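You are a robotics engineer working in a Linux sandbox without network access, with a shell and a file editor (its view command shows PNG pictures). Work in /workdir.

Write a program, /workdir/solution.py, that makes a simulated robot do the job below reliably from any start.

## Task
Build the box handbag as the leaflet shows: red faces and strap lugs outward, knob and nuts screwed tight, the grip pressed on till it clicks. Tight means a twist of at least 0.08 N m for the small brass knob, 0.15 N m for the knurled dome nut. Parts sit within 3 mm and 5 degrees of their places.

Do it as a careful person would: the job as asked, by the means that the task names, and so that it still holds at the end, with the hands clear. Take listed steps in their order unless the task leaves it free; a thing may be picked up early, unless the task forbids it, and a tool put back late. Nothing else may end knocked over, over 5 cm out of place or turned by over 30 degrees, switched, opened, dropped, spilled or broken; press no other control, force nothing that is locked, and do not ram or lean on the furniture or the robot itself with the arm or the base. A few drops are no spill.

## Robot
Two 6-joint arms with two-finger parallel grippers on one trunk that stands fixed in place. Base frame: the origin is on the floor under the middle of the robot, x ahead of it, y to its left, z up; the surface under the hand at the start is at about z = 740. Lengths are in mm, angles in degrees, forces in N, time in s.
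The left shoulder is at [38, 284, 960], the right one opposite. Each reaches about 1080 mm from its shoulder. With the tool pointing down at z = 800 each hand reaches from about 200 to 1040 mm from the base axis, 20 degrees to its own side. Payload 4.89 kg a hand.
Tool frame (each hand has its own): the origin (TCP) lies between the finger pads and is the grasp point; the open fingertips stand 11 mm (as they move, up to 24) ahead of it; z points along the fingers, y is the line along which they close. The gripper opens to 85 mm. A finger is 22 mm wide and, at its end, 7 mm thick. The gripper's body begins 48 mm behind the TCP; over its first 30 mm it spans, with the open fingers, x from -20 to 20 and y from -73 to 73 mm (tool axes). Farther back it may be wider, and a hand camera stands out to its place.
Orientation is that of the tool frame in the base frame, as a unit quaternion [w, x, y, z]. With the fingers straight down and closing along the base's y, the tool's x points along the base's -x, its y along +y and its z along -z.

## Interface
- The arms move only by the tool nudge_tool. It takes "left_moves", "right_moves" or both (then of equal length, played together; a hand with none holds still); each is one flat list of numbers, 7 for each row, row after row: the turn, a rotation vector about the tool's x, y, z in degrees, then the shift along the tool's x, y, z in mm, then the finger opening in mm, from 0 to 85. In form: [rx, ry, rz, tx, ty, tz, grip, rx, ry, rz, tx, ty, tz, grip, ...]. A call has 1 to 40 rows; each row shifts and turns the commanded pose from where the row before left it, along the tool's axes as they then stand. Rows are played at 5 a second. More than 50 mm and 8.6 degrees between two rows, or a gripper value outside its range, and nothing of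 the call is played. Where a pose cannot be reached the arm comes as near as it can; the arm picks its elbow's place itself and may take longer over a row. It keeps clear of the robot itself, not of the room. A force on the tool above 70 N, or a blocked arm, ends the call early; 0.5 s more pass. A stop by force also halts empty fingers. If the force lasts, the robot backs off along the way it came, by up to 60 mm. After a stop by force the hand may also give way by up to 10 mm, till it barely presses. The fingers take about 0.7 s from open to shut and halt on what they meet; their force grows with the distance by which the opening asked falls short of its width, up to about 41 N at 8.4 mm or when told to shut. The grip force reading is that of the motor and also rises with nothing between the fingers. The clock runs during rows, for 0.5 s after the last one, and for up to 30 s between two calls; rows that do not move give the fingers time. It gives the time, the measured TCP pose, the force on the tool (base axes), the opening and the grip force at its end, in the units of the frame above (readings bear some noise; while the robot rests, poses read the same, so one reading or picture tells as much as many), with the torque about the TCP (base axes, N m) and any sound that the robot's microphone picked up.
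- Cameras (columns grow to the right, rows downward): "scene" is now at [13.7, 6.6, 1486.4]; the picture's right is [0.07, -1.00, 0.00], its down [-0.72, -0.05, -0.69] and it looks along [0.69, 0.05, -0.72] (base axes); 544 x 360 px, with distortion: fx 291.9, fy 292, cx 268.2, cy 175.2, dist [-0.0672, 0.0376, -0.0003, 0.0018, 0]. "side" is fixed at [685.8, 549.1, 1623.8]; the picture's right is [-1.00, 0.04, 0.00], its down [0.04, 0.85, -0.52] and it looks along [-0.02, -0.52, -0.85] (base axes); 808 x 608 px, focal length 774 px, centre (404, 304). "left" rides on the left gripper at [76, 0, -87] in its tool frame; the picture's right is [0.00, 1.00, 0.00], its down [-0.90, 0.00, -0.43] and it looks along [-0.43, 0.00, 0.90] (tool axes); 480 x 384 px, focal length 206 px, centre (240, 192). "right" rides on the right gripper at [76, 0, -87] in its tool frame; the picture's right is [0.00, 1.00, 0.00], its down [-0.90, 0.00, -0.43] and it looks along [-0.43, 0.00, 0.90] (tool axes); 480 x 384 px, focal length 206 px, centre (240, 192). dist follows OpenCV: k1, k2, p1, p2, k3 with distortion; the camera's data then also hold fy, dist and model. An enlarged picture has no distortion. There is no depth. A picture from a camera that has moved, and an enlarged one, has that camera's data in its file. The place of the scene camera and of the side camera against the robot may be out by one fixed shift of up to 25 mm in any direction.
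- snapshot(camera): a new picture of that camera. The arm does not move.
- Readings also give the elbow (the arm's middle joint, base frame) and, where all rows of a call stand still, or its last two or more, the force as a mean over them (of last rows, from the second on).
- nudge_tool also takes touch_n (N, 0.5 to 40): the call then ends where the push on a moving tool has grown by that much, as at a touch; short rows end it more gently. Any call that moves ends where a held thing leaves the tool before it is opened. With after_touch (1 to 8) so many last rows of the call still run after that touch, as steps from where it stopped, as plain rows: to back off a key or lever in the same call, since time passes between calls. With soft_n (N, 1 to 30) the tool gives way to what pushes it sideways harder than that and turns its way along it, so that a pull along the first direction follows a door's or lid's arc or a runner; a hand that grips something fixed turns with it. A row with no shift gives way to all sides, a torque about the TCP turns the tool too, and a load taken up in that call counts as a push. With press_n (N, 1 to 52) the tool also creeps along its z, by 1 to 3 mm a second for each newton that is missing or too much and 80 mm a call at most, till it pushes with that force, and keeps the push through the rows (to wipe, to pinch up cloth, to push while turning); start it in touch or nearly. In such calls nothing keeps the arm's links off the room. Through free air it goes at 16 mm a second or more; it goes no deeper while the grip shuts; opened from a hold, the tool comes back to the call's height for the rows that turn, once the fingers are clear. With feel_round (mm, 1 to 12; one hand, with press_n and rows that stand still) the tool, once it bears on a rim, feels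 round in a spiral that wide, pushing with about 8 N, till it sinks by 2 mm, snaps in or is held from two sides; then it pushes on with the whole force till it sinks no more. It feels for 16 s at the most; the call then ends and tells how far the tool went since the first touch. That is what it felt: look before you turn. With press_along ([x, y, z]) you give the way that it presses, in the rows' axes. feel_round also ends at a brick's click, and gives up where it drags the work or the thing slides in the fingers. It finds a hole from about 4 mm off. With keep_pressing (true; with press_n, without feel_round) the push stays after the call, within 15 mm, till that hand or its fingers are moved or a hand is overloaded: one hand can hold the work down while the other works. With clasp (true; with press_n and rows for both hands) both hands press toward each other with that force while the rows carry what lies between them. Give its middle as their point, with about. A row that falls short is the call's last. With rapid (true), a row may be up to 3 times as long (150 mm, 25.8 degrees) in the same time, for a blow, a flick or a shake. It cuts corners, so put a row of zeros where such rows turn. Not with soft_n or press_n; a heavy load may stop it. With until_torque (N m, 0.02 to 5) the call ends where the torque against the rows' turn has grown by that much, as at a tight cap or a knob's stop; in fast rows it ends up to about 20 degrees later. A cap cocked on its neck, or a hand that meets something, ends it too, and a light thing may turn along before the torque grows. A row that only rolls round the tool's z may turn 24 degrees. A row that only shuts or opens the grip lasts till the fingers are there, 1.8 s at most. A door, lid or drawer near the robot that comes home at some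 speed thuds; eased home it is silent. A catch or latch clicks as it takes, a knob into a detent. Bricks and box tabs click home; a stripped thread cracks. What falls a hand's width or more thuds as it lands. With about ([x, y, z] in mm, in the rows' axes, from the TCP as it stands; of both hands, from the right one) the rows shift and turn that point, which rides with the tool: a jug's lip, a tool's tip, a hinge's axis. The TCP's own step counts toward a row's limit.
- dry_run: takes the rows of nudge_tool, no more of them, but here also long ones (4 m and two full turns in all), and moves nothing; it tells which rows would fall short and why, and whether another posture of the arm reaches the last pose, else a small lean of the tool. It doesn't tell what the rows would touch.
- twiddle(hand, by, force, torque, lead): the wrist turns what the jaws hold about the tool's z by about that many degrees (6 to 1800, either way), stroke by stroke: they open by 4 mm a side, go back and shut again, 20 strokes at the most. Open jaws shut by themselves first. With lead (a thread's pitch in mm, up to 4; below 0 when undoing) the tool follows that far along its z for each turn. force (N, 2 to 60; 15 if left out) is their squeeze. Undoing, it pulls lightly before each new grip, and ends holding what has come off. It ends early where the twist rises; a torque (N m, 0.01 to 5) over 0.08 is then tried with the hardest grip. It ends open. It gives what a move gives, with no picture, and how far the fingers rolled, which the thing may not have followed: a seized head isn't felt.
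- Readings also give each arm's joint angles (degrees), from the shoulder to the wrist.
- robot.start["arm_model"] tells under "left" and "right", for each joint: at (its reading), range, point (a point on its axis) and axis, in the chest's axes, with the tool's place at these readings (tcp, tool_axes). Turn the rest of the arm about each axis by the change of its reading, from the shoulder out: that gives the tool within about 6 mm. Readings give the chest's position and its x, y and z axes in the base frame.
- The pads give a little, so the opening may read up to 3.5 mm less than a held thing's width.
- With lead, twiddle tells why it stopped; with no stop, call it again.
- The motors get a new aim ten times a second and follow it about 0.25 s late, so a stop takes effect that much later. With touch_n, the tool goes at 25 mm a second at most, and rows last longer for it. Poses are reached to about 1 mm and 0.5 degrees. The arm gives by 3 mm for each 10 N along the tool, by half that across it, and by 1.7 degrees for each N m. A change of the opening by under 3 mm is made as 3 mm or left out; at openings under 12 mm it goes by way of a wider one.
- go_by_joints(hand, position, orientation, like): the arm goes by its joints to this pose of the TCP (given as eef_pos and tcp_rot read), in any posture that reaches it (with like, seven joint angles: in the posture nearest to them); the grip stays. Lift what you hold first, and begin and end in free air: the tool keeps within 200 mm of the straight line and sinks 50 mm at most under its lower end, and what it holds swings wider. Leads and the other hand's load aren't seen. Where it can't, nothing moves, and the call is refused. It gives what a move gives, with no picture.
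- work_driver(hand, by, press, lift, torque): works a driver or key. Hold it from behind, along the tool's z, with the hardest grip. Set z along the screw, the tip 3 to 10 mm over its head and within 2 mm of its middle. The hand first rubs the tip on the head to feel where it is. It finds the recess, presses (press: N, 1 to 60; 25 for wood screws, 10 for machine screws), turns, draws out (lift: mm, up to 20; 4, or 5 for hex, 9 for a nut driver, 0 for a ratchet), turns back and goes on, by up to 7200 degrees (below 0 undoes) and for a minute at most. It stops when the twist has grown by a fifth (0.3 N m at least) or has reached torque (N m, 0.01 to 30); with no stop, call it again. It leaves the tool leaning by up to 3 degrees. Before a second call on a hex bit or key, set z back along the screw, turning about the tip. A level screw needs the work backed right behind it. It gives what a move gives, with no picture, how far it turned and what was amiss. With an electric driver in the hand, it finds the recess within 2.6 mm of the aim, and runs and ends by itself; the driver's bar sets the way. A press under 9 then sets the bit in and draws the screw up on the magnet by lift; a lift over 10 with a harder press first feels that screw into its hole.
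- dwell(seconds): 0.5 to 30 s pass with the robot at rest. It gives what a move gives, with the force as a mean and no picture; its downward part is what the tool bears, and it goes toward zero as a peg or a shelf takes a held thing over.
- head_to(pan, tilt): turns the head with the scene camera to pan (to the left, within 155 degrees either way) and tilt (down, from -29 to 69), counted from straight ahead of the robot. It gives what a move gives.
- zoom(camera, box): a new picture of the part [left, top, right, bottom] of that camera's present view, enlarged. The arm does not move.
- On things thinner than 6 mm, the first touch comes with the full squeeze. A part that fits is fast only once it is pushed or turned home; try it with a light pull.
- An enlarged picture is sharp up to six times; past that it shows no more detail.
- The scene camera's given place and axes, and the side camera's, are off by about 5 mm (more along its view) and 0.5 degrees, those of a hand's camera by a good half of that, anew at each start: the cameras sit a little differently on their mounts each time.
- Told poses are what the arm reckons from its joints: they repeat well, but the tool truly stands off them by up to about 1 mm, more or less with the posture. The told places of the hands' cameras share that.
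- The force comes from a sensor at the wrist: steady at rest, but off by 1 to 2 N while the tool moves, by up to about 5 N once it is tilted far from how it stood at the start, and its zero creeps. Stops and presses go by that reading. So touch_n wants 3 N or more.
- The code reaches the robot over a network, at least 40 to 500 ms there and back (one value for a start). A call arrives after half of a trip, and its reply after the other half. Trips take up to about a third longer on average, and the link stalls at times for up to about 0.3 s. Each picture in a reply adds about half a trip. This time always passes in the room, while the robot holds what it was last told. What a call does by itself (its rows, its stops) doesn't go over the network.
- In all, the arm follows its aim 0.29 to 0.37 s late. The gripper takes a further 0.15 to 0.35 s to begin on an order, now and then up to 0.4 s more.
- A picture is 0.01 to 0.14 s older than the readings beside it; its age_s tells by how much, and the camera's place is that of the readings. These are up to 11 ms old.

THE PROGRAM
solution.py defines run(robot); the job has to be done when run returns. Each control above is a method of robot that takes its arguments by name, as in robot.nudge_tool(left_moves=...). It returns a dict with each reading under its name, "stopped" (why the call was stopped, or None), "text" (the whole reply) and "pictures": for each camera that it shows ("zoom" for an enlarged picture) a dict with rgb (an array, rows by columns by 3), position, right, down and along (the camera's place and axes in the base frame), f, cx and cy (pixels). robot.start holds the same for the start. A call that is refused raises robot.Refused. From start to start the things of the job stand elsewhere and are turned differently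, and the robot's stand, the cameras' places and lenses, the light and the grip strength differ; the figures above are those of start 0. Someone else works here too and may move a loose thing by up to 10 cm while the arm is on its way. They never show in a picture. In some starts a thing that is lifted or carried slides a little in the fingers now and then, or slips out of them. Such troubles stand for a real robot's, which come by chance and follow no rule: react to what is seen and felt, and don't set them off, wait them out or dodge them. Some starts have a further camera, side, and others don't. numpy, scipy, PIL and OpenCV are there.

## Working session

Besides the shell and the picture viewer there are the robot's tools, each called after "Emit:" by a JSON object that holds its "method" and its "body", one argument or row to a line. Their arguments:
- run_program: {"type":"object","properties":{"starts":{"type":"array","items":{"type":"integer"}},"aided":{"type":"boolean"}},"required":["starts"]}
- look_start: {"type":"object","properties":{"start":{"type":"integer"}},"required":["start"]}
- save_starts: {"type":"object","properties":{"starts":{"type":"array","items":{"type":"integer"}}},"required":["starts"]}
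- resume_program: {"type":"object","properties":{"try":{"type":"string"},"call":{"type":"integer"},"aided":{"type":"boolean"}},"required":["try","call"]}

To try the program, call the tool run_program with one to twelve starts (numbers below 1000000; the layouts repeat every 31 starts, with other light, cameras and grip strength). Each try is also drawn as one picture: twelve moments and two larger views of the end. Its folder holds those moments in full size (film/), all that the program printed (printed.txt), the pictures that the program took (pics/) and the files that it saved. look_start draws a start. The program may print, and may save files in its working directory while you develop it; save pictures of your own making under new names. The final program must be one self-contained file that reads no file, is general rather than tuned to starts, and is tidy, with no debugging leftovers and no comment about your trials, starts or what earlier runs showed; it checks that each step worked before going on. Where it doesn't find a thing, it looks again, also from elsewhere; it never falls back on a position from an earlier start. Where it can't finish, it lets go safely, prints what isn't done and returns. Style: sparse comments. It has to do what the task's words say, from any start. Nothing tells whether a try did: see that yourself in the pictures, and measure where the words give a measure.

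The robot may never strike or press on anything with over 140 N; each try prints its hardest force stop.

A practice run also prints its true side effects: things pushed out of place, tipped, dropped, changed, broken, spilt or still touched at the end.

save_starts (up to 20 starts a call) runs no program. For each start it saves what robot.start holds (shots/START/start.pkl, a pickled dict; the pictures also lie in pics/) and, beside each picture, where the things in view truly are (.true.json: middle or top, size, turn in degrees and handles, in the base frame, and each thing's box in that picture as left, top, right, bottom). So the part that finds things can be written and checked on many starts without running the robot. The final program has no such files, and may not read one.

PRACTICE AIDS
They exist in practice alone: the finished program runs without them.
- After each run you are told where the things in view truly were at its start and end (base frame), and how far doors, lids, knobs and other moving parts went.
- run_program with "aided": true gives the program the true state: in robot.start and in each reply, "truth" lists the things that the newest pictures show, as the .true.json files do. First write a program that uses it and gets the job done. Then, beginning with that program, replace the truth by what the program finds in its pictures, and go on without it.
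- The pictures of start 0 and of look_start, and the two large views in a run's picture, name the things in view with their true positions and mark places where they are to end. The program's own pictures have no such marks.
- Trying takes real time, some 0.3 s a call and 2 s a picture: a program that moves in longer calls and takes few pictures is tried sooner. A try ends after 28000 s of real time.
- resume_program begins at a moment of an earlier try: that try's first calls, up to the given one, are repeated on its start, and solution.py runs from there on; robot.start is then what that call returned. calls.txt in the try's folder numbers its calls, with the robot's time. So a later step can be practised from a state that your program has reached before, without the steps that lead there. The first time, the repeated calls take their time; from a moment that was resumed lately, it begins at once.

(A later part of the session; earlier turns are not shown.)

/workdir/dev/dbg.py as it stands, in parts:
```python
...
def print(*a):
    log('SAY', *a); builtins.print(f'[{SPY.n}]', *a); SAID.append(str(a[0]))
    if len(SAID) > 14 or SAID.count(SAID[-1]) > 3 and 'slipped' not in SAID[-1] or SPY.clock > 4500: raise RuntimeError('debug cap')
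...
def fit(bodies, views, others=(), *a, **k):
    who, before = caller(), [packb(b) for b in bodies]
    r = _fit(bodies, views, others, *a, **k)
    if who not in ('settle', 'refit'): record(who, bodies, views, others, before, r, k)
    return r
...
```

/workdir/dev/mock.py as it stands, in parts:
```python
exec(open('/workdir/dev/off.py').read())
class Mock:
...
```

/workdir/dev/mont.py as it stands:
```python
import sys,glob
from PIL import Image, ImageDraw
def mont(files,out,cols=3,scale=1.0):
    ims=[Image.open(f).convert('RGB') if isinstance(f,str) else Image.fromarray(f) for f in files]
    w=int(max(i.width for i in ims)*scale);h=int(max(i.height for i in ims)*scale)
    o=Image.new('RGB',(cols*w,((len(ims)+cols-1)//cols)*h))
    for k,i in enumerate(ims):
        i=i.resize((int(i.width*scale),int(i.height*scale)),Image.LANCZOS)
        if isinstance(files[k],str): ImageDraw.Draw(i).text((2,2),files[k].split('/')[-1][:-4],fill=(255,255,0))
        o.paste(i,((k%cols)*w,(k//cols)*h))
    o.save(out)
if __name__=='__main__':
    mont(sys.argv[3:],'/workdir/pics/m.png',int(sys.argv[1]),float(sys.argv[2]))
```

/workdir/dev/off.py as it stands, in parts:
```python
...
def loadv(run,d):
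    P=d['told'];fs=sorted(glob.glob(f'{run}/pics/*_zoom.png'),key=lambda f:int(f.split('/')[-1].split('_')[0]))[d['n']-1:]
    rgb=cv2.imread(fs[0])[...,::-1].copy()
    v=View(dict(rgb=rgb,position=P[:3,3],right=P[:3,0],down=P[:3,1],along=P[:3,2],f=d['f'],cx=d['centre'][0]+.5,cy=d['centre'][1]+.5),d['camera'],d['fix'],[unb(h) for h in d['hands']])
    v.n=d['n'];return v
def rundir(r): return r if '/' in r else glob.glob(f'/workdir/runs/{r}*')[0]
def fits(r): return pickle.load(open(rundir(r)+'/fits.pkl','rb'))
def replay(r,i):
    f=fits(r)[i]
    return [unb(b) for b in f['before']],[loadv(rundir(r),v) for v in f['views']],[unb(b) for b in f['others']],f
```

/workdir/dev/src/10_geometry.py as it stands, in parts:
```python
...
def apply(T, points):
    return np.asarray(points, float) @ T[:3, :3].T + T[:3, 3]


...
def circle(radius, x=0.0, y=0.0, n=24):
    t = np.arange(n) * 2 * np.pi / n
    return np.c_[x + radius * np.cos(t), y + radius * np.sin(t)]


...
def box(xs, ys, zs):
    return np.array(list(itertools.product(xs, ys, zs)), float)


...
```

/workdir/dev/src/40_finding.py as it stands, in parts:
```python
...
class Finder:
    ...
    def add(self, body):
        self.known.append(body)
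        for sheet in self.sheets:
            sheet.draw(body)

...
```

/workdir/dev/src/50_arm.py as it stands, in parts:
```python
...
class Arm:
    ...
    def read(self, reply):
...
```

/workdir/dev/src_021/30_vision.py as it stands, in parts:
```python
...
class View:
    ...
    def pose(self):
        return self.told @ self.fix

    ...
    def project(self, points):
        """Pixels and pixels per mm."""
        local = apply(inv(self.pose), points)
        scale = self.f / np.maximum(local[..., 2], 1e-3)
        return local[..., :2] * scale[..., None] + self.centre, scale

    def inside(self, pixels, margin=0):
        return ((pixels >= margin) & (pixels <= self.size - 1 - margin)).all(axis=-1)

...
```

```bash
cd /workdir; f(){ awk -v a=$2 -v b=$3 '{n=substr($1,2)+0} n>=a && n<=b' runs/022_start$1/log.txt | sed 's/ w[0-9]* c[0-9]*//; s/T \[[^]]*\]//' | grep -v -E "tilt (9|18|17|8)[0-9]" | cut -c1-190; echo; }; f 10 276 284; grep -E "inspect True" runs/022_start10/log.txt | sed -n '8,9p' | cut -c1-120; f 13 266 274;  grep -E "inspect True" runs/022_start13/log.txt | sed -n '7,8p'| cut -c1-120; grep -E "inspect True" runs/022_start2/log.txt | sed -n '10,11p'| cut -c1-150; f 10 545 546;  grep -E "inspect True" runs/022_start10/log.txt | sed -n '14,16p' | cut -c1-150
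```

```text
[277 448]   nudge l 8  [547.7, 67.3, 848.6] F [0.1, 0.5, -0.1]  w 34.0 j 37.9 
[278 448] FIT120 inspect knob 0.91 moved [ 0.21 -0.71  0.   -0.    0.   -2.21] mid [547.64  67.01 757.  ] tilt 0
[278 448] inspect True TRUTH [([547.0, 68.0, 757.0], 152.0, 0)]
[279 451]   nudge l 3  [547.9, 67.2, 813.4] F [0.4, 0.6, -0.5]  w 34.0 j 37.9 
[280 453]   nudge l 9 {'touch_n': 5} [547.7, 67.1, 783.9] F [0.2, 0.6, 0.2]  w 34.0 j 37.9 
[281 455]   nudge l 3  [548.1, 67.6, 788.9] F [-2.8, 3.9, 10.9]  w 8.9 j 38.0 
[282 458]   nudge l 3  [547.9, 67.5, 789.4] F [-0.4, 1.1, -0.4]  w 34.0 j 38.0 
[283 460]   nudge l 6  [547.7, 66.8, 834.0] F [0.1, 0.1, -0.4]  w 34.0 j 38.0 
[284 461]   nudge l 3  [548.0, 67.6, 839.6] F [-0.2, 0.6, -0.9]  w 34.0 j 38.0 
[284 461] SAY the fingers missed the knob
[284 461] STEP survey

[278 448 w1300 c175] inspect True TRUTH [([547.0, 68.0, 757.0], 152.0, 0)]
[326 503 w1360 c184] inspect True TRUTH [([547.0, 68.0, 757.0], 159.0, 0)]
[267 475]   nudge r 5  [751.1, -200.7, 841.9] F [0.8, 0.1, 0.1]  w 61.9 j 96.4 
[268 475] FIT111 inspect top 0.93 moved [-1.63  0.54  0.    0.   -0.   -0.56] mid [ 749.57 -200.57  758.  ] tilt 0
[268 475] inspect True TRUTH [([750.0, -200.0, 758.0], -90.0, 0)]
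[269 477]   nudge r 3  [749.0, -200.8, 806.6] F [-0.3, 0.4, 0.1]  w 61.9 j 97.2 
[270 479]   nudge r 8 {'touch_n': 5} [749.6, -200.6, 778.6] F [-0.3, -0.2, 3.6]  w 61.9 j 96.8 
[271 481]   nudge r 3  [749.4, -200.4, 783.0] F [-3.2, -1.2, 12.9]  w 37.1 j 96.8 
[272 483]   nudge r 3  [750.0, -200.4, 782.8] F [-0.2, 0.0, -0.5]  w 62.3 j 96.7 
[273 485]   nudge r 6  [750.2, -200.4, 827.3] F [0.2, 0.0, 0.3]  w 62.3 j 96.7 
[274 487]   nudge r 3  [750.1, -200.2, 832.0] F [0.3, 0.1, -1.3]  w 62.3 j 96.7 
[274 487] SAY the fingers missed the top
[274 487] STEP survey

[268 475 w1291 c162] inspect True TRUTH [([750.0, -200.0, 758.0], -90.0, 0)]
[317 559 w1382 c187] inspect True TRUTH [([732.0, -146.0, 758.0], -90.0, 0)]
[336 789 w1917 c180] inspect True TRUTH [([500.0, 81.0, 759.0], 90.0, 0), ([500.0, -81.0, 759.0], -90.0, 0)]
[384 858 w1982 c186] inspect True TRUTH [([503.0, 80.0, 759.0], 99.0, 0), ([500.0, -81.0, 759.0], -90.0, 0)]
[545 963]   nudge l 3  [500.6, 197.7, 797.2] F [1.3, -0.9, 0.8]  w 33.5 j -32.3 
[546 965]   nudge l 8 {'touch_n': 5} [492.9, 217.5, 775.8] F [1.1, -0.4, 0.7]  w 33.5 j -33.6 

[496 901 w2174 c206] inspect True TRUTH [([426.0, -94.0, 754.0], 168.0, 0), ([686.0, 89.0, 754.0], 92.0, 0)]
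[544 960 w2245 c217] inspect True TRUTH [([426.0, -94.0, 754.0], 168.0, 0), ([485.0, 235.0, 758.0], 23.0, 90)]
[591 1014 w2302 c227] inspect True TRUTH [([426.0, -94.0, 754.0], 168.0, 0), ([480.0, 251.0, 758.0], 30.0, 90)]
```

```bash
cd /workdir; export OMP_NUM_THREADS=1 OPENBLAS_NUM_THREADS=1; python3 - <<'P'
exec(open('/workdir/dev/off.py').read())
for run in ('022_start10','022_start1','022_start6'):
    F=fits(run); seen=set()
    for i,f in enumerate(F):
        if f['who']=='seated' and f['n'] not in seen and any(b[0]=='lug' for b in f['others']):
            seen.add(f['n']); B,V,O,_=replay(run,i); out=[]
            base=[b for b in O if b.kind=='base'][0]
            for lug in [b for b in O if b.kind=='lug' and b.pose[2,3]>840]:
                p0=lug.pose.copy(); a=fit([lug],V[:3],O+B,reaches=(2.5,1.5,0.8,0.5),spread=(0.5,0.5,0.5,0,2,8),axes=p0)
                out.append(f'{np.degrees(np.arctan2(lug.pose[1,0],lug.pose[0,0])):.1f}({a:.2f})')
            print(run,f['n'],B[0].kind,*out)
P
```

```text
022_start10 110 end
022_start10 143 end
022_start10 169 divider
022_start10 195 badge
022_start10 221 pocket
022_start10 247 rim
022_start10 272 top
022_start10 371 knob
022_start10 402 lug
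022_start10 491 lug 89.9(0.77)
022_start10 644 collar 89.5(0.92) -90.5(0.80)
022_start10 670 collar 89.4(0.78) -90.7(0.92)
022_start10 693 handle 90.2(0.80) -90.9(0.86)
022_start10 785 nut 82.9(0.89) -87.9(0.83)
022_start10 933 nut 83.4(0.84) -86.7(0.81)
022_start10 1078 nut 83.9(0.76) -87.1(0.86)
022_start10 1104 grip 84.1(0.77) -86.9(0.84)
022_start1 108 end
022_start1 137 end
022_start1 163 divider
022_start1 189 badge
022_start1 215 pocket
022_start1 250 rim
022_start1 273 top
022_start1 336 knob
022_start1 362 lug
022_start1 388 lug 91.0(0.78)
022_start1 414 collar 91.0(0.93) -89.7(0.82)
022_start1 441 collar 91.1(0.78) -89.9(0.88)
022_start6 104 end
022_start6 140 end
022_start6 166 divider
022_start6 192 badge
022_start6 218 pocket
022_start6 303 rim
022_start6 326 top
022_start6 375 knob
022_start6 400 lug
022_start6 425 lug 89.3(0.77)
022_start6 600 collar 80.8(0.91) -86.6(0.80)
022_start6 626 collar 80.9(0.76) -86.9(0.84)
022_start6 649 handle 81.4(0.79) -87.4(0.85)
022_start6 752 nut 87.3(0.88) -90.0(0.83)
022_start6 841 nut 87.1(0.75) -90.6(0.84)
022_start6 866 grip 87.1(0.77) -90.6(0.81)
```

```bash
cd /workdir; export OMP_NUM_THREADS=1 OPENBLAS_NUM_THREADS=1; grep -B2 -A4 "press_n': 3}" runs/022_start10/log.txt | head -7 | sed 's/ w[0-9]* c[0-9]*//' | cut -c1-330; grep -h "feel_round" runs/*/log.txt runs/*/printed.txt 2>/dev/null | head -3 | cut -c1-500; cat > dev/fing.py <<'P'
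exec(open('/workdir/dev/off.py').read())
def sweeps(run,cam):
    F=[f for f in fits(run) if f['who']=='stock'][0]; st=pickle.load(open(rundir(run)+'/states.pkl','rb')); fix=st[min(st)]['fix'][cam=='right']
    V=[loadv(rundir(run),v) for v in F['views'] if v['camera']==cam]
    for v in V: v.fix=fix
    return V
if __name__=='__main__':
    ims=[]
    for run in ('022_start10','022_start2'):
        V=sweeps(run,'left')
        for v in V[6:8]+V[10:11]:
            T=v.hands[0].pose; s=1 if v.inside(v.project(apply(T,(0,46,0)))[0]) else -1
            c=v.project(apply(T,(0,46*s,-5)))[0].astype(int); x0,y0=np.clip(c-(65,65),0,v.size-130)
            im=cv2.resize((255*(v.rgb[y0:y0+130,x0:x0+130]/255)**.6).astype(np.uint8),None,fx=4,fy=4,interpolation=cv2.INTER_CUBIC)
            for p in apply(T,box((-11,11),(s*42.6,s*50),(11.1,-7.6,-26.4))):
                u=(v.project(p)[0]+.5-(x0,y0))*4; cv2.circle(im,tuple(u.astype(int).tolist()),2,(0,255,0),-1)
            ims.append(im)
    mont(ims,'pics/m.png',3,1.0)
P
python3 dev/fing.py
```

```text
[338 521]   nudge l 8 {'touch_n': 6} [621.7, -0.7, 899.8] F [-0.3, -0.3, 1.2] T [0.0, -0.03, 0.0] w 17.3 j -4.3 stopped in row 7 (left hand): the force on the tool changed by as much as was asked; the commanded pose now lies on the row's line, as far along as the tool got
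[338 521] lower 4.5
[339 523]   nudge l 7 {'press_n': 3} [621.7, -0.2, 905.6] F [0.2, 0.5, -0.1] T [-0.09, 0.01, -0.01] w 6.5 j 39.6 stopped in row 7 (left hand): the held thing left the tool; the commanded pose is now the measured one
[340 527]   nudge l 14 {'press_n': 4} [623.1, -1.7, 905.5] F [-1.9, -1.1, 3.9] T [-0.06, 0.0, 0.03] w 6.8 j -72.3 
[341 529]   nudge l 3  [623.1, -1.7, 905.5] F [-0.5, 0.7, -0.3] T [-0.11, -0.09, 0.02] w 25.7 j -72.4 
[342 531]   nudge l 7  [623.0, -1.0, 902.9] F [-0.5, -0.1, -0.5] T [0.01, -0.11, 0.01] w 25.7 j 50.7 
[343 533]   nudge l 7  [622.6, -0.9, 888.9] F [-0.1, 0.2, 0.1] T [-0.04, -0.04, 0.01] w 25.7 j 50.6 
[2 129]   nudge l 3 {'press_n': 10, 'feel_round': 2} [620.2, 88.8, 949.0] F [0.2, -0.3, 8.3] T [-0.11, -0.11, 0.01] w 58.1 
```

View /workdir/pics/m.png

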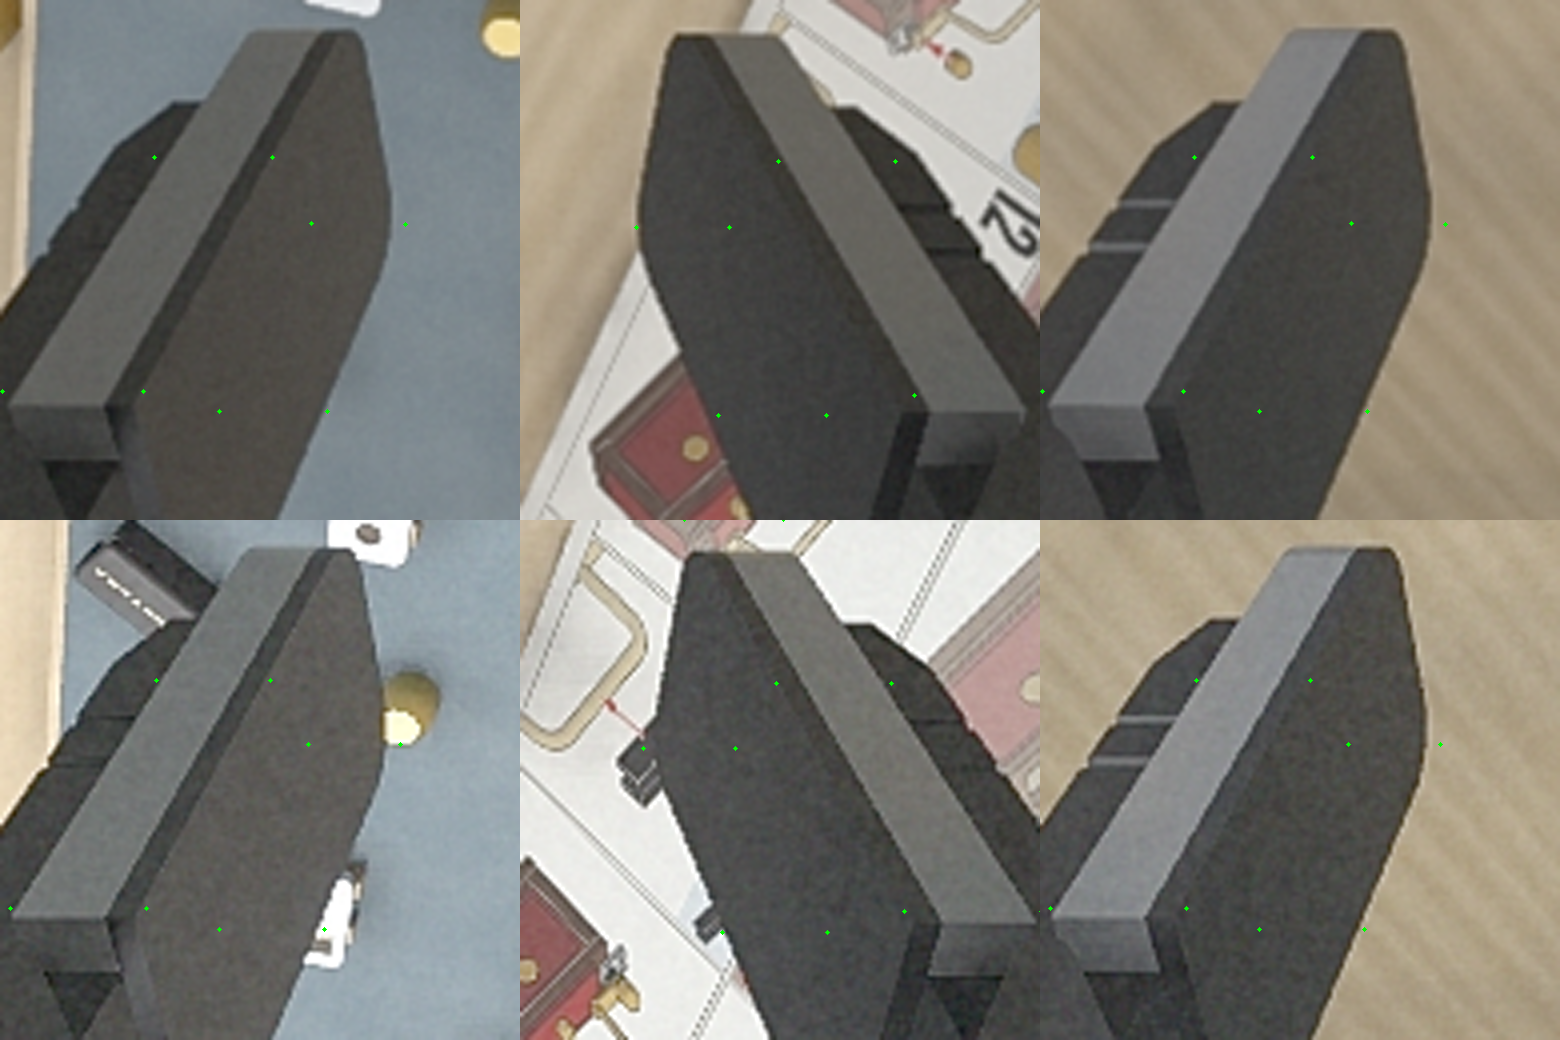

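```bash
cd /workdir; wc -l dev/src/*.py; ls dev; ls runs | tail -20; df -h /workdir | tail -1; nproc; free -g
```

```text
  238 dev/src/10_geometry.py
  190 dev/src/20_shapes.py
  155 dev/src/30_vision.py
  258 dev/src/40_finding.py
  201 dev/src/50_arm.py
  285 dev/src/60_planning.py
  554 dev/src/70_job.py
 1881 total
ba.py
brief.sh
build.py
cal0.py
cal1.py
cal2.py
colours.pkl
dbg.py
det.py
e1.py
e2.py
ed.py
fing.py
fix0.pkl
fix1.pkl
fix2.pkl
lib0.py
m1.py
m2.py
mock.py
mont.py
off.py
opt.py
opt2.py
ortho.py
prof.py
show.py
src
src_021
src_old1
sv.py
t_cal.py
why.py
x.py
021_start10
021_start13
021_start16
021_start18
021_start2
021_start3
021_start4
021_start5
021_start6
021_start8
022_start1
022_start10
022_start13
022_start16
022_start18
022_start2
022_start4
022_start5
022_start6
022_start8
/dev/vda        252G  3.8G   78G   5% /
2
               total        used        free      shared  buff/cache   available
Mem:               3           0           3           0           0           3
Swap:              0           0           0
```

```bash
cd /workdir; cat dev/src/10_geometry.py dev/src/20_shapes.py
```

```text
"""Builds the box handbag: finds each part by fitting its shape to pictures, then sets it in by sight and touch."""
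import itertools
from functools import lru_cache, partial, reduce

import cv2
import numpy as np
from scipy.spatial import ConvexHull
from scipy.spatial.transform import Rotation

X, Y, Z = np.eye(3)


# ---------------------------------------------------------------- geometry

def unit(v):
    return v / np.linalg.norm(v, axis=-1, keepdims=True)


def frame(at=(0, 0, 0), turn=(0, 0, 0)):
    """Rigid transform from a place and a rotation vector in degrees."""
    T = np.eye(4)
    T[:3, :3] = Rotation.from_rotvec(np.array(turn, float), degrees=True).as_matrix()
    T[:3, 3] = at
    return T


def inv(T):
    U = np.eye(4)
    U[:3, :3] = T[:3, :3].T
    U[:3, 3] = -T[:3, :3].T @ T[:3, 3]
    return U


def apply(T, points):
    return np.asarray(points, float) @ T[:3, :3].T + T[:3, 3]


def raised(T, height):
    return frame((0, 0, height)) @ T


def turn_of(T):
    return Rotation.from_matrix(T[:3, :3]).as_rotvec(degrees=True)


def rigid(T):
    """The same pose without rounding errors in its axes."""
    return frame(T[:3, 3], turn_of(T))


def gap(A, B):
    """Distance and angle between two poses."""
    return np.linalg.norm(A[:3, 3] - B[:3, 3]), np.linalg.norm(turn_of(inv(A) @ B))


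def tipped(T, start, end, about):
    """Pose T turned about a point so that the direction `start` comes to lie along `end`."""
    axis = np.cross(start, end) if angle(start, end) < 179.9 else np.cross(start, np.eye(3)[np.abs(start).argmin()])
    return frame(about, axis / (np.linalg.norm(axis) + 1e-12) * angle(start, end)) @ frame(-np.asarray(about)) @ T


def angle(a, b):
    return np.degrees(np.arccos(np.clip(unit(a) @ unit(b), -1, 1)))


def outline(length, width, radius=0.0, x=0.0, y=0.0):
    """Rectangle with rounded corners."""
    arc = np.linspace(0, np.pi / 2, 5 if radius else 1)
    corners = [(1, 1), (-1, 1), (-1, -1), (1, -1)]
    return np.array([(x + a * (length / 2 - radius) + radius * np.cos(t + k * np.pi / 2),
                      y + b * (width / 2 - radius) + radius * np.sin(t + k * np.pi / 2))
                     for k, (a, b) in enumerate(corners) for t in arc])


def circle(radius, x=0.0, y=0.0, n=24):
    t = np.arange(n) * 2 * np.pi / n
    return np.c_[x + radius * np.cos(t), y + radius * np.sin(t)]


def stack(*layers):
    """Points of outlines, each given with its height."""
    return np.vstack([np.c_[shape, np.full(len(shape), z)] for shape, z in layers])


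def prism(shape, z0, z1):
    return stack((shape, z0), (shape, z1))


def slab(length, width, z0, z1, radius):
    """Plate with all edges rounded."""
    insets = radius * np.array([(0, 1), (0.3, 0.3), (0.9, 0)])
    return stack(*[(outline(length - 2 * a, width - 2 * a, radius - a), z) for a, b in insets for z in (z0 + b, z1 - b)])


def box(xs, ys, zs):
    return np.array(list(itertools.product(xs, ys, zs)), float)


def lathe(profile, x=0.0, y=0.0):
    return stack(*[(circle(r, x, y), z) for r, z in profile])


def tube(a, b, radius):
    a, b = np.array(a, float), np.array(b, float)
    ring = circle(radius, n=16) @ np.array([Y, np.cross(unit(b - a), Y)])
    return np.vstack([a + ring, b + ring])


class Solid:
    """Convex piece of one colour. Its edges count as outline, and where sharp also as creases."""

    def __init__(self, points, colour, creases=True, seen=True):
        hull = ConvexHull(points)
        self.points, self.colour = points[hull.vertices], colour
        _, first, face = np.unique(hull.equations.round(4) + 0.0, axis=0, return_index=True, return_inverse=True)
        self.planes = hull.equations[first]
        self.triangles, self.normals = points[hull.simplices], hull.equations[:, :3]
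        self.edges, self.seen = [], seen
        for i, neighbours in enumerate(hull.neighbors):
            for k, j in enumerate(neighbours):
                if i < j and face[i] != face[j]:
                    a, b = points[np.delete(hull.simplices[i], k)]
                    m, n = self.normals[i], self.normals[j]
                    self.edges.append((a, b, m, n, creases and m @ n < 0.75))

    def depth(self, points):
        """Roughly the distance of points from the solid; below zero inside it."""
        return (points @ self.planes[:, :3].T + self.planes[:, 3]).max(axis=1)

    def hit(self, eye, points, grow=0.0):
        """At what share of the way from the eye to each point a ray enters the solid; infinite if it passes by."""
        start = self.planes[:, :3] @ eye + self.planes[:, 3] - grow
        slope = (points - eye) @ self.planes[:, :3].T
        t = -start / np.where(np.abs(slope) < 1e-9, 1e-9, slope)
        enter = np.where(slope < 0, t, 0).max(axis=-1, initial=0)
        leave = np.where(slope >= 0, t, np.inf).min(axis=-1)
        return np.where((enter < leave) & (start > 0).any(), enter, np.inf)


class Shape:
    """Solids and marks (closed lines on a face: holes, windows), sampled along their edges and over their faces."""

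    def __init__(self, solids, marks=(), holes=(), step=1.5, weight=1.0):
        self.solids = solids
        self.corners = np.vstack([s.points for s in solids])
        low, high = self.corners.min(axis=0), self.corners.max(axis=0)
        self.middle, self.size = (low + high) / 2, high - low
        self.radius = np.linalg.norm(self.corners - self.middle, axis=1).max()
        self.bounds = np.array([[s.points.min(axis=0) for s in solids], [s.points.max(axis=0) for s in solids]])
        edges = [edge + (i,) for i, s in enumerate(solids) if s.seen for edge in s.edges]
        for line, normal in marks:
            edges += [(a, b, normal, normal, True, -1) for a, b in zip(line, np.roll(line, 1, axis=0))]
        rows = [np.zeros((0, 15))]
        for a, b, m, n, sharp, owner in edges:
            length = np.linalg.norm(b - a)
            count = max(1, round(length / step))
            t = (np.arange(count)[:, None] + 0.5) / count
            rest = np.r_[(b - a) / length, m, n, sharp, length / count, owner]
            rows.append(np.c_[a + t * (b - a), np.tile(rest, (count, 1))])
        rows = np.vstack(rows)
        rows = rows[self._exposed(rows[:, :3], np.where(rows[:, 14] < 0, np.nan, rows[:, 14]))]
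        self.edge, self.tangent, self.left, self.right = np.split(rows[:, :12], 4, axis=1)
        self.sharp, self.length = rows[:, 12] > 0, rows[:, 13] * weight
        self._sample_faces(holes)
        wires = np.vstack([np.linspace(a, b, 2 + int(np.linalg.norm(b - a) / 3)) for s in solids for a, b, *_ in s.edges])
        self.wires = wires[np.unique((wires / 2).round(), axis=0, return_index=True)[1]]

    def _exposed(self, points, owner):
        free = np.ones(len(points), bool)
        for i, solid in enumerate(self.solids):
            free &= (owner == i) | np.isnan(owner) | (solid.depth(points) > 0.1)
        return free

    def _sample_faces(self, holes, count=900):
        random = np.random.default_rng(0)
        triangles = np.vstack([s.triangles for s in self.solids])
        owner = np.concatenate([[i] * len(s.triangles) for i, s in enumerate(self.solids)])
        area = np.linalg.norm(np.cross(triangles[:, 1] - triangles[:, 0], triangles[:, 2] - triangles[:, 0]), axis=1)
        pick = random.choice(len(area), count, p=area / area.sum())
        points = np.einsum('nk,nkd->nd', random.dirichlet([1, 1, 1], count), triangles[pick])
        normals = np.vstack([s.normals for s in self.solids])[pick]
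        keep = self._exposed(points + 0.12 * normals, owner[pick])
        for hole in holes:
            keep &= Solid(hole, None, seen=False).depth(points) > 0.5
        self.face, self.normal = points[keep], normals[keep]
        self.colour = np.array([self.solids[i].colour for i in owner[pick][keep]])


class Body:
    """A shape at a pose."""

    def __init__(self, kind, pose, shape=None):
        self.kind, self.pose, self.lost = kind, pose, False
        self.shape = shape or shape_of(kind)

    @property
    def middle(self):
        return apply(self.pose, self.shape.middle)

    def hides(self, eye, points, grow):
        back = inv(self.pose)
        eye, points = apply(back, eye), apply(back, points)
        hidden, ray = np.zeros(len(points), bool), points - eye
        low, high = self.shape.bounds - eye + np.array([-1, 1])[:, None, None] * max(grow, 0)
        a, b = low[..., None] / (ray.T + 1e-9), high[..., None] / (ray.T + 1e-9)
        near = np.maximum(np.minimum(a, b).max(axis=1), 0) < np.minimum(np.maximum(a, b).min(axis=1), 1)
        for k in np.flatnonzero(near.any(axis=1)):
            hidden[near[k]] |= self.shape.solids[k].hit(eye, points[near[k]], grow) < 1
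        return hidden

    @property
    def corners(self):
        return apply(self.pose, self.shape.corners)

    def at(self, pose):
        return Body(self.kind, pose, self.shape)

    def distance(self, points, enough=30.0):
        """Roughly the least distance from any of the points to the body, if it is under `enough`."""
        points = apply(inv(self.pose), points)
        points = points[(np.abs(points - self.shape.middle) - self.shape.size / 2).max(axis=1) < enough]
        return min(s.depth(points).min(initial=enough) for s in self.shape.solids) if len(points) else enough


def clearance(bodies, others, enough=30.0):
    """Roughly the least gap between two sets of bodies, if it is under `enough`; below zero where they overlap."""
    for a in bodies:
        wires = apply(a.pose, a.shape.wires)
        for b in others:
            if np.linalg.norm(a.middle - b.middle) < a.shape.radius + b.shape.radius + enough:
                enough = b.distance(wires, enough)
                if b.shape.radius < 200:
                    enough = a.distance(apply(b.pose, b.shape.wires), enough)
            if enough < -2:
                return enough
    return enough


# ---------------------------------------------------------------- the kit
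# Parts have their origin on their underside and x along the bag, as they sit in it.

MAT, PINE, WALNUT, RED, BRASS, BLACK, WHITE, CREAM = range(8)
TABLE_Z, BOARD_THICKNESS = 740.0, 9.0
ROD_X, ROD_TOP = 88.0, 133.0
RACK_X, RACK_YS = 250.0, (25.0, -25.0, -75.0)
ROUND, SCREWED, PANELS = ('collar', 'knob', 'nut'), ('knob', 'nut'), ('divider', 'badge', 'pocket')
REVERSIBLE, FASTENED = ('divider', 'rim', 'top', 'handle', 'grip'), ('knob', 'nut', 'grip')
INVERTIBLE = ('divider', 'rim', 'lug', 'collar')


def bore(radius, z0, z1, x=0.0):
    return [(stack((circle(radius, x, n=16), z1)), Z), (stack((circle(radius, x, n=16), z0)), -Z)]


def seam(length, width, face):
    """Both edges of a rectangle of stitches, in the xy plane of the frame `face`."""
    return [(apply(face, stack((outline(length + d, width + d), 0))), face[:3, 2]) for d in (-1.1, 1.1)]


def block(length, width, height, x, y):
    side, top = outline(length, width, 0, x, y), outline(length - 1, width - 1, 0, x, y)
    return Solid(stack((side, 0), (side, height - 1), (top, height - 0.2)), PINE, creases=False)


def fittings_shape():
    """The jig, the rack and the rests on the board."""
    solids = []
    for s in (-1, 1):
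        solids += [block(140, 13, 12, 0, 37 * s), block(13, 40, 12, 106 * s, 0), block(8, 64, 8, -250 + 80 * s, -70),
                   block(8, 20, 8, 70 * s, 120), block(8, 20, 8, 90 * s, 120)]
        solids += [block(19, 9.5, 17, RACK_X + 52 * s, y + d) for y in RACK_YS for d in (-7.3, 7.3)]
    return Shape(solids, step=4)


def board_shape():
    """The origin lies under the middle of the bag."""
    plate = Solid(prism(outline(760, 330, y=45), -BOARD_THICKNESS, 0), MAT, creases=False)
    label = Solid(box((-362, -280), (180, 199), (-1, 0.1)), WHITE, seen=False)
    return Shape([plate, label] + shape_of('fittings').solids, [(stack((outline(752, 322, y=45), 0)), Z)], step=4)


def base_shape():
    step = stack((outline(155.2, 56), 16), (outline(155.2, 56), 20), (outline(152.4, 53.2), 21.4))
    return Shape([Solid(slab(196, 58, 4, 16.4, 2), WALNUT, seen=False), Solid(step, WALNUT, seen=False)]
                 + [Solid(lathe([(2.95, 16), (2.95, ROD_TOP - 2)], x), BRASS, creases=False) for x in (-ROD_X, ROD_X)], step=2)


def tips_shape():
    """The ends of the two rods: the sharpest marks of where the bag stands."""
    cone = [(3, ROD_TOP - 3), (3, ROD_TOP - 1.7), (2, ROD_TOP)]
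    return Shape([Solid(lathe(cone, x), BRASS, creases=False) for x in (-ROD_X, ROD_X)],
                 [(stack((circle(2, x), ROD_TOP)), Z) for x in (-ROD_X, ROD_X)], step=0.5, weight=12)


def end_shape():
    solids = [Solid(prism(outline(15.3, 58, 2, 2.15), 0, 82), WALNUT), Solid(box((9.8, 10.2), (-22, 22), (6.4, 75.6)), RED)]
    for width, y in ((5.5, -26.25), (16, -10.5), (16, 10.5), (5.5, 26.25)):
        rib, tip = outline(4.5, width, 0, -7.75, y), outline(2.9, width - 1.6, 0, -7.75, y)
        solids.append(Solid(stack((rib, 0), (rib, 80), (tip, 82)), WALNUT))
    return Shape(solids, bore(3.5, 0, 82) + seam(62, 38, frame((10.2, 0, 41), (0, 90, 0))))


def divider_shape():
    return Shape([Solid(box((-82, 82), (-2, 2), (0, 68)), CREAM)], step=2)


def panel_shape(patch, colour):
    """Its red face, with the seam and the badge or pocket, looks along y."""
    def upright(shape, y, z):
        return np.c_[shape[:, 0], np.full(len(shape), y), shape[:, 1] + z]

    shape, z = patch
    return Shape([Solid(box((-82, 82), (-2, 2), (0, 76)), RED),
                  Solid(box((-81.5, 81.5), (-2.05, -2), (0.5, 75.5)), CREAM, seen=False),
                  Solid(np.vstack([upright(shape, y, z) for y in (2, 2.4)]), colour, seen=False)],
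                 [(upright(shape, 2.45, z), Y)] + seam(144, 64, frame((0, 2, 38), (-90, 0, 0))), step=2)


def badge_shape():
    return panel_shape((circle(1) * (16.5, 11.5), 51), BRASS)


def pocket_shape():
    return panel_shape((outline(72, 40), 33), RED)


def rim_shape():
    window = outline(132.5, 34)
    marks = [(stack((window, 8)), Z), (stack((window, 0)), -Z)] + bore(3.5, 0, 8, -ROD_X) + bore(3.5, 0, 8, ROD_X)
    return Shape([Solid(prism(outline(196, 58, 3), 0, 8), WALNUT)], marks, [prism(window, -1, 9)], step=2)


def top_shape():
    return Shape([Solid(slab(144, 46, 5, 11, 1.5), RED, creases=False),
                  Solid(prism(outline(131, 32.5), 0, 5), CREAM, seen=False),
                  Solid(lathe([(2.5, 11), (2.5, 16.6), (1.65, 18)]), BRASS, creases=False)],
                 [(stack((circle(1.65), 18)), Z)] + seam(137, 38.2, frame((0, 0, 11))), step=1)


def lug_shape():
    slot = outline(9.2, 14, 0, 20.5)
    return Shape([Solid(prism(outline(38.7, 22, 4, 10.65), 0, 4), WHITE)],
                 [(stack((slot, 4)), Z), (stack((slot, 0)), -Z)] + bore(3.5, 0, 4),
                 [prism(slot, -1, 5), prism(circle(3.5), -1, 5)], step=1)


def handle_shape():
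    path = [(48.3, 4)] + [(32.3 + 16 * np.cos(t), 40.3 + 16 * np.sin(t)) for t in np.linspace(0, np.pi / 2, 4)]
    solids, marks = [Solid(tube((-32.3, 0, 56.3), (32.3, 0, 56.3), 3.9), BRASS, creases=False)], []
    for s in (-1, 1):
        solids += [Solid(tube((s * a[0], 0, a[1]), (s * b[0], 0, b[1]), 3.9), BRASS, creases=False)
                   for a, b in zip(path, path[1:])]
        solids.append(Solid(prism(outline(55.4, 20, 5, s * 70.3), 0, 4), BRASS))
        marks += bore(3.7, 0, 4, s * ROD_X)
    return Shape(solids, marks)


def grip_shape():
    back = stack((outline(56, 18, 2), 11.3), (outline(56, 18, 2), 14), (outline(55, 17, 1.5), 15.4), (outline(52, 14, 0.5), 16))
    lips = [stack((outline(56, 2.5, y=y), 0), (outline(56, 4.75, y=y), 0.8), (outline(56, 4.75, y=y), 11.3))
            for y in (-6.6, 6.6)]
    return Shape([Solid(p, BLACK, creases=False) for p in [back] + lips], [(stack((outline(51, 1), 16)), Z)], step=1)


def nut_shape():
    dome = [(0.8 + 9.75 * np.cos(t), 11 + 8 * np.sin(t)) for t in np.linspace(0, np.pi / 2, 6)]
    return Shape([Solid(lathe([(10.55, 0)] + dome), BRASS, creases=False)], bore(3.5, 0, 19)[1:], step=1)


def knob_shape():
    return Shape([Solid(lathe([(9, 0), (9, 12), (6.1, 16)]), BRASS)], bore(2.5, 0, 16)[1:], step=1)


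def collar_shape():
    profile = [(8.25, 0), (9.05, 0.8), (9.05, 9.2), (8.25, 10)]
    return Shape([Solid(lathe(profile), BLACK, creases=False)], bore(4.6, 0, 10), step=1)


def table_shape():
    """The table, in the board's frame."""
    return Shape([Solid(box((-660, 660), (-500, 250), (-60, -BOARD_THICKNESS)), PINE, seen=False)], step=20)


def walls_shape():
    """The walls beside and behind the table, in the board's frame."""
    pieces = [box((680, 800), (-600, 700), (-60, 800)), box((-700, 800), (-640, -520), (-60, 800))]
    return Shape([Solid(p, WHITE, seen=False) for p in pieces])


def leaflet_shape():
    """The leaflet's card, leaning back along x from its lower edge."""
    return Shape([Solid(apply(frame(turn=(0, 30, 0)), box((0, 2), (-212, 212), (0, 305))), WHITE),
                  Solid(box((3, 200), (-212, 212), (0, 2)), WHITE, seen=False)], step=8)


def link_shape():
    ball = [(62 * np.cos(t), 62 * np.sin(t)) for t in np.radians((-70, -25, 25, 70))]
    return Shape([Solid(stack(*[(circle(r, n=8), z) for r, z in ball]), WHITE, seen=False)])


@lru_cache(None)
def shape_of(kind):
    return globals()[kind + '_shape']()


def fingertip(opening):
    """How far the fingertips stand ahead of the TCP."""
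    return np.sqrt(60 ** 2 - (opening / 2 - 5) ** 2) - 35.6


@lru_cache(None)
def gripper_shape(opening):
    half, tip = opening / 2, fingertip(opening)
    pieces = [box((-20, 20), (-38, 38), (-80, -48)), prism(circle(39, n=12), -230, -72),
              box((35, 99), (-18, 18), (-125, -80)), box((-62, -35), (-16, 16), (-125, -80))]
    for s in (-1, 1):
        pieces += [np.vstack([box((-11, 11), (s * half, s * (half + 7.5)), (tip,)),
                              box((-11, 11), (s * half, s * (half + 14)), (tip - 38,))]),
                   np.vstack([box((-14, 14), (s * (half + 1), s * (half + 18)), (tip - 36,)),
                              box((-20, 20), (s * (half + 1), s * (half + 32)), (tip - 46,)),
                              box((-20, 20), (s * 8, s * min(half + 54, 74)), (-80, -92))])]
    return Shape([Solid(p, BLACK, seen=False) for p in pieces])


def gripper(pose, opening):
    return Body('gripper', pose, gripper_shape(int(round(opening))))
```

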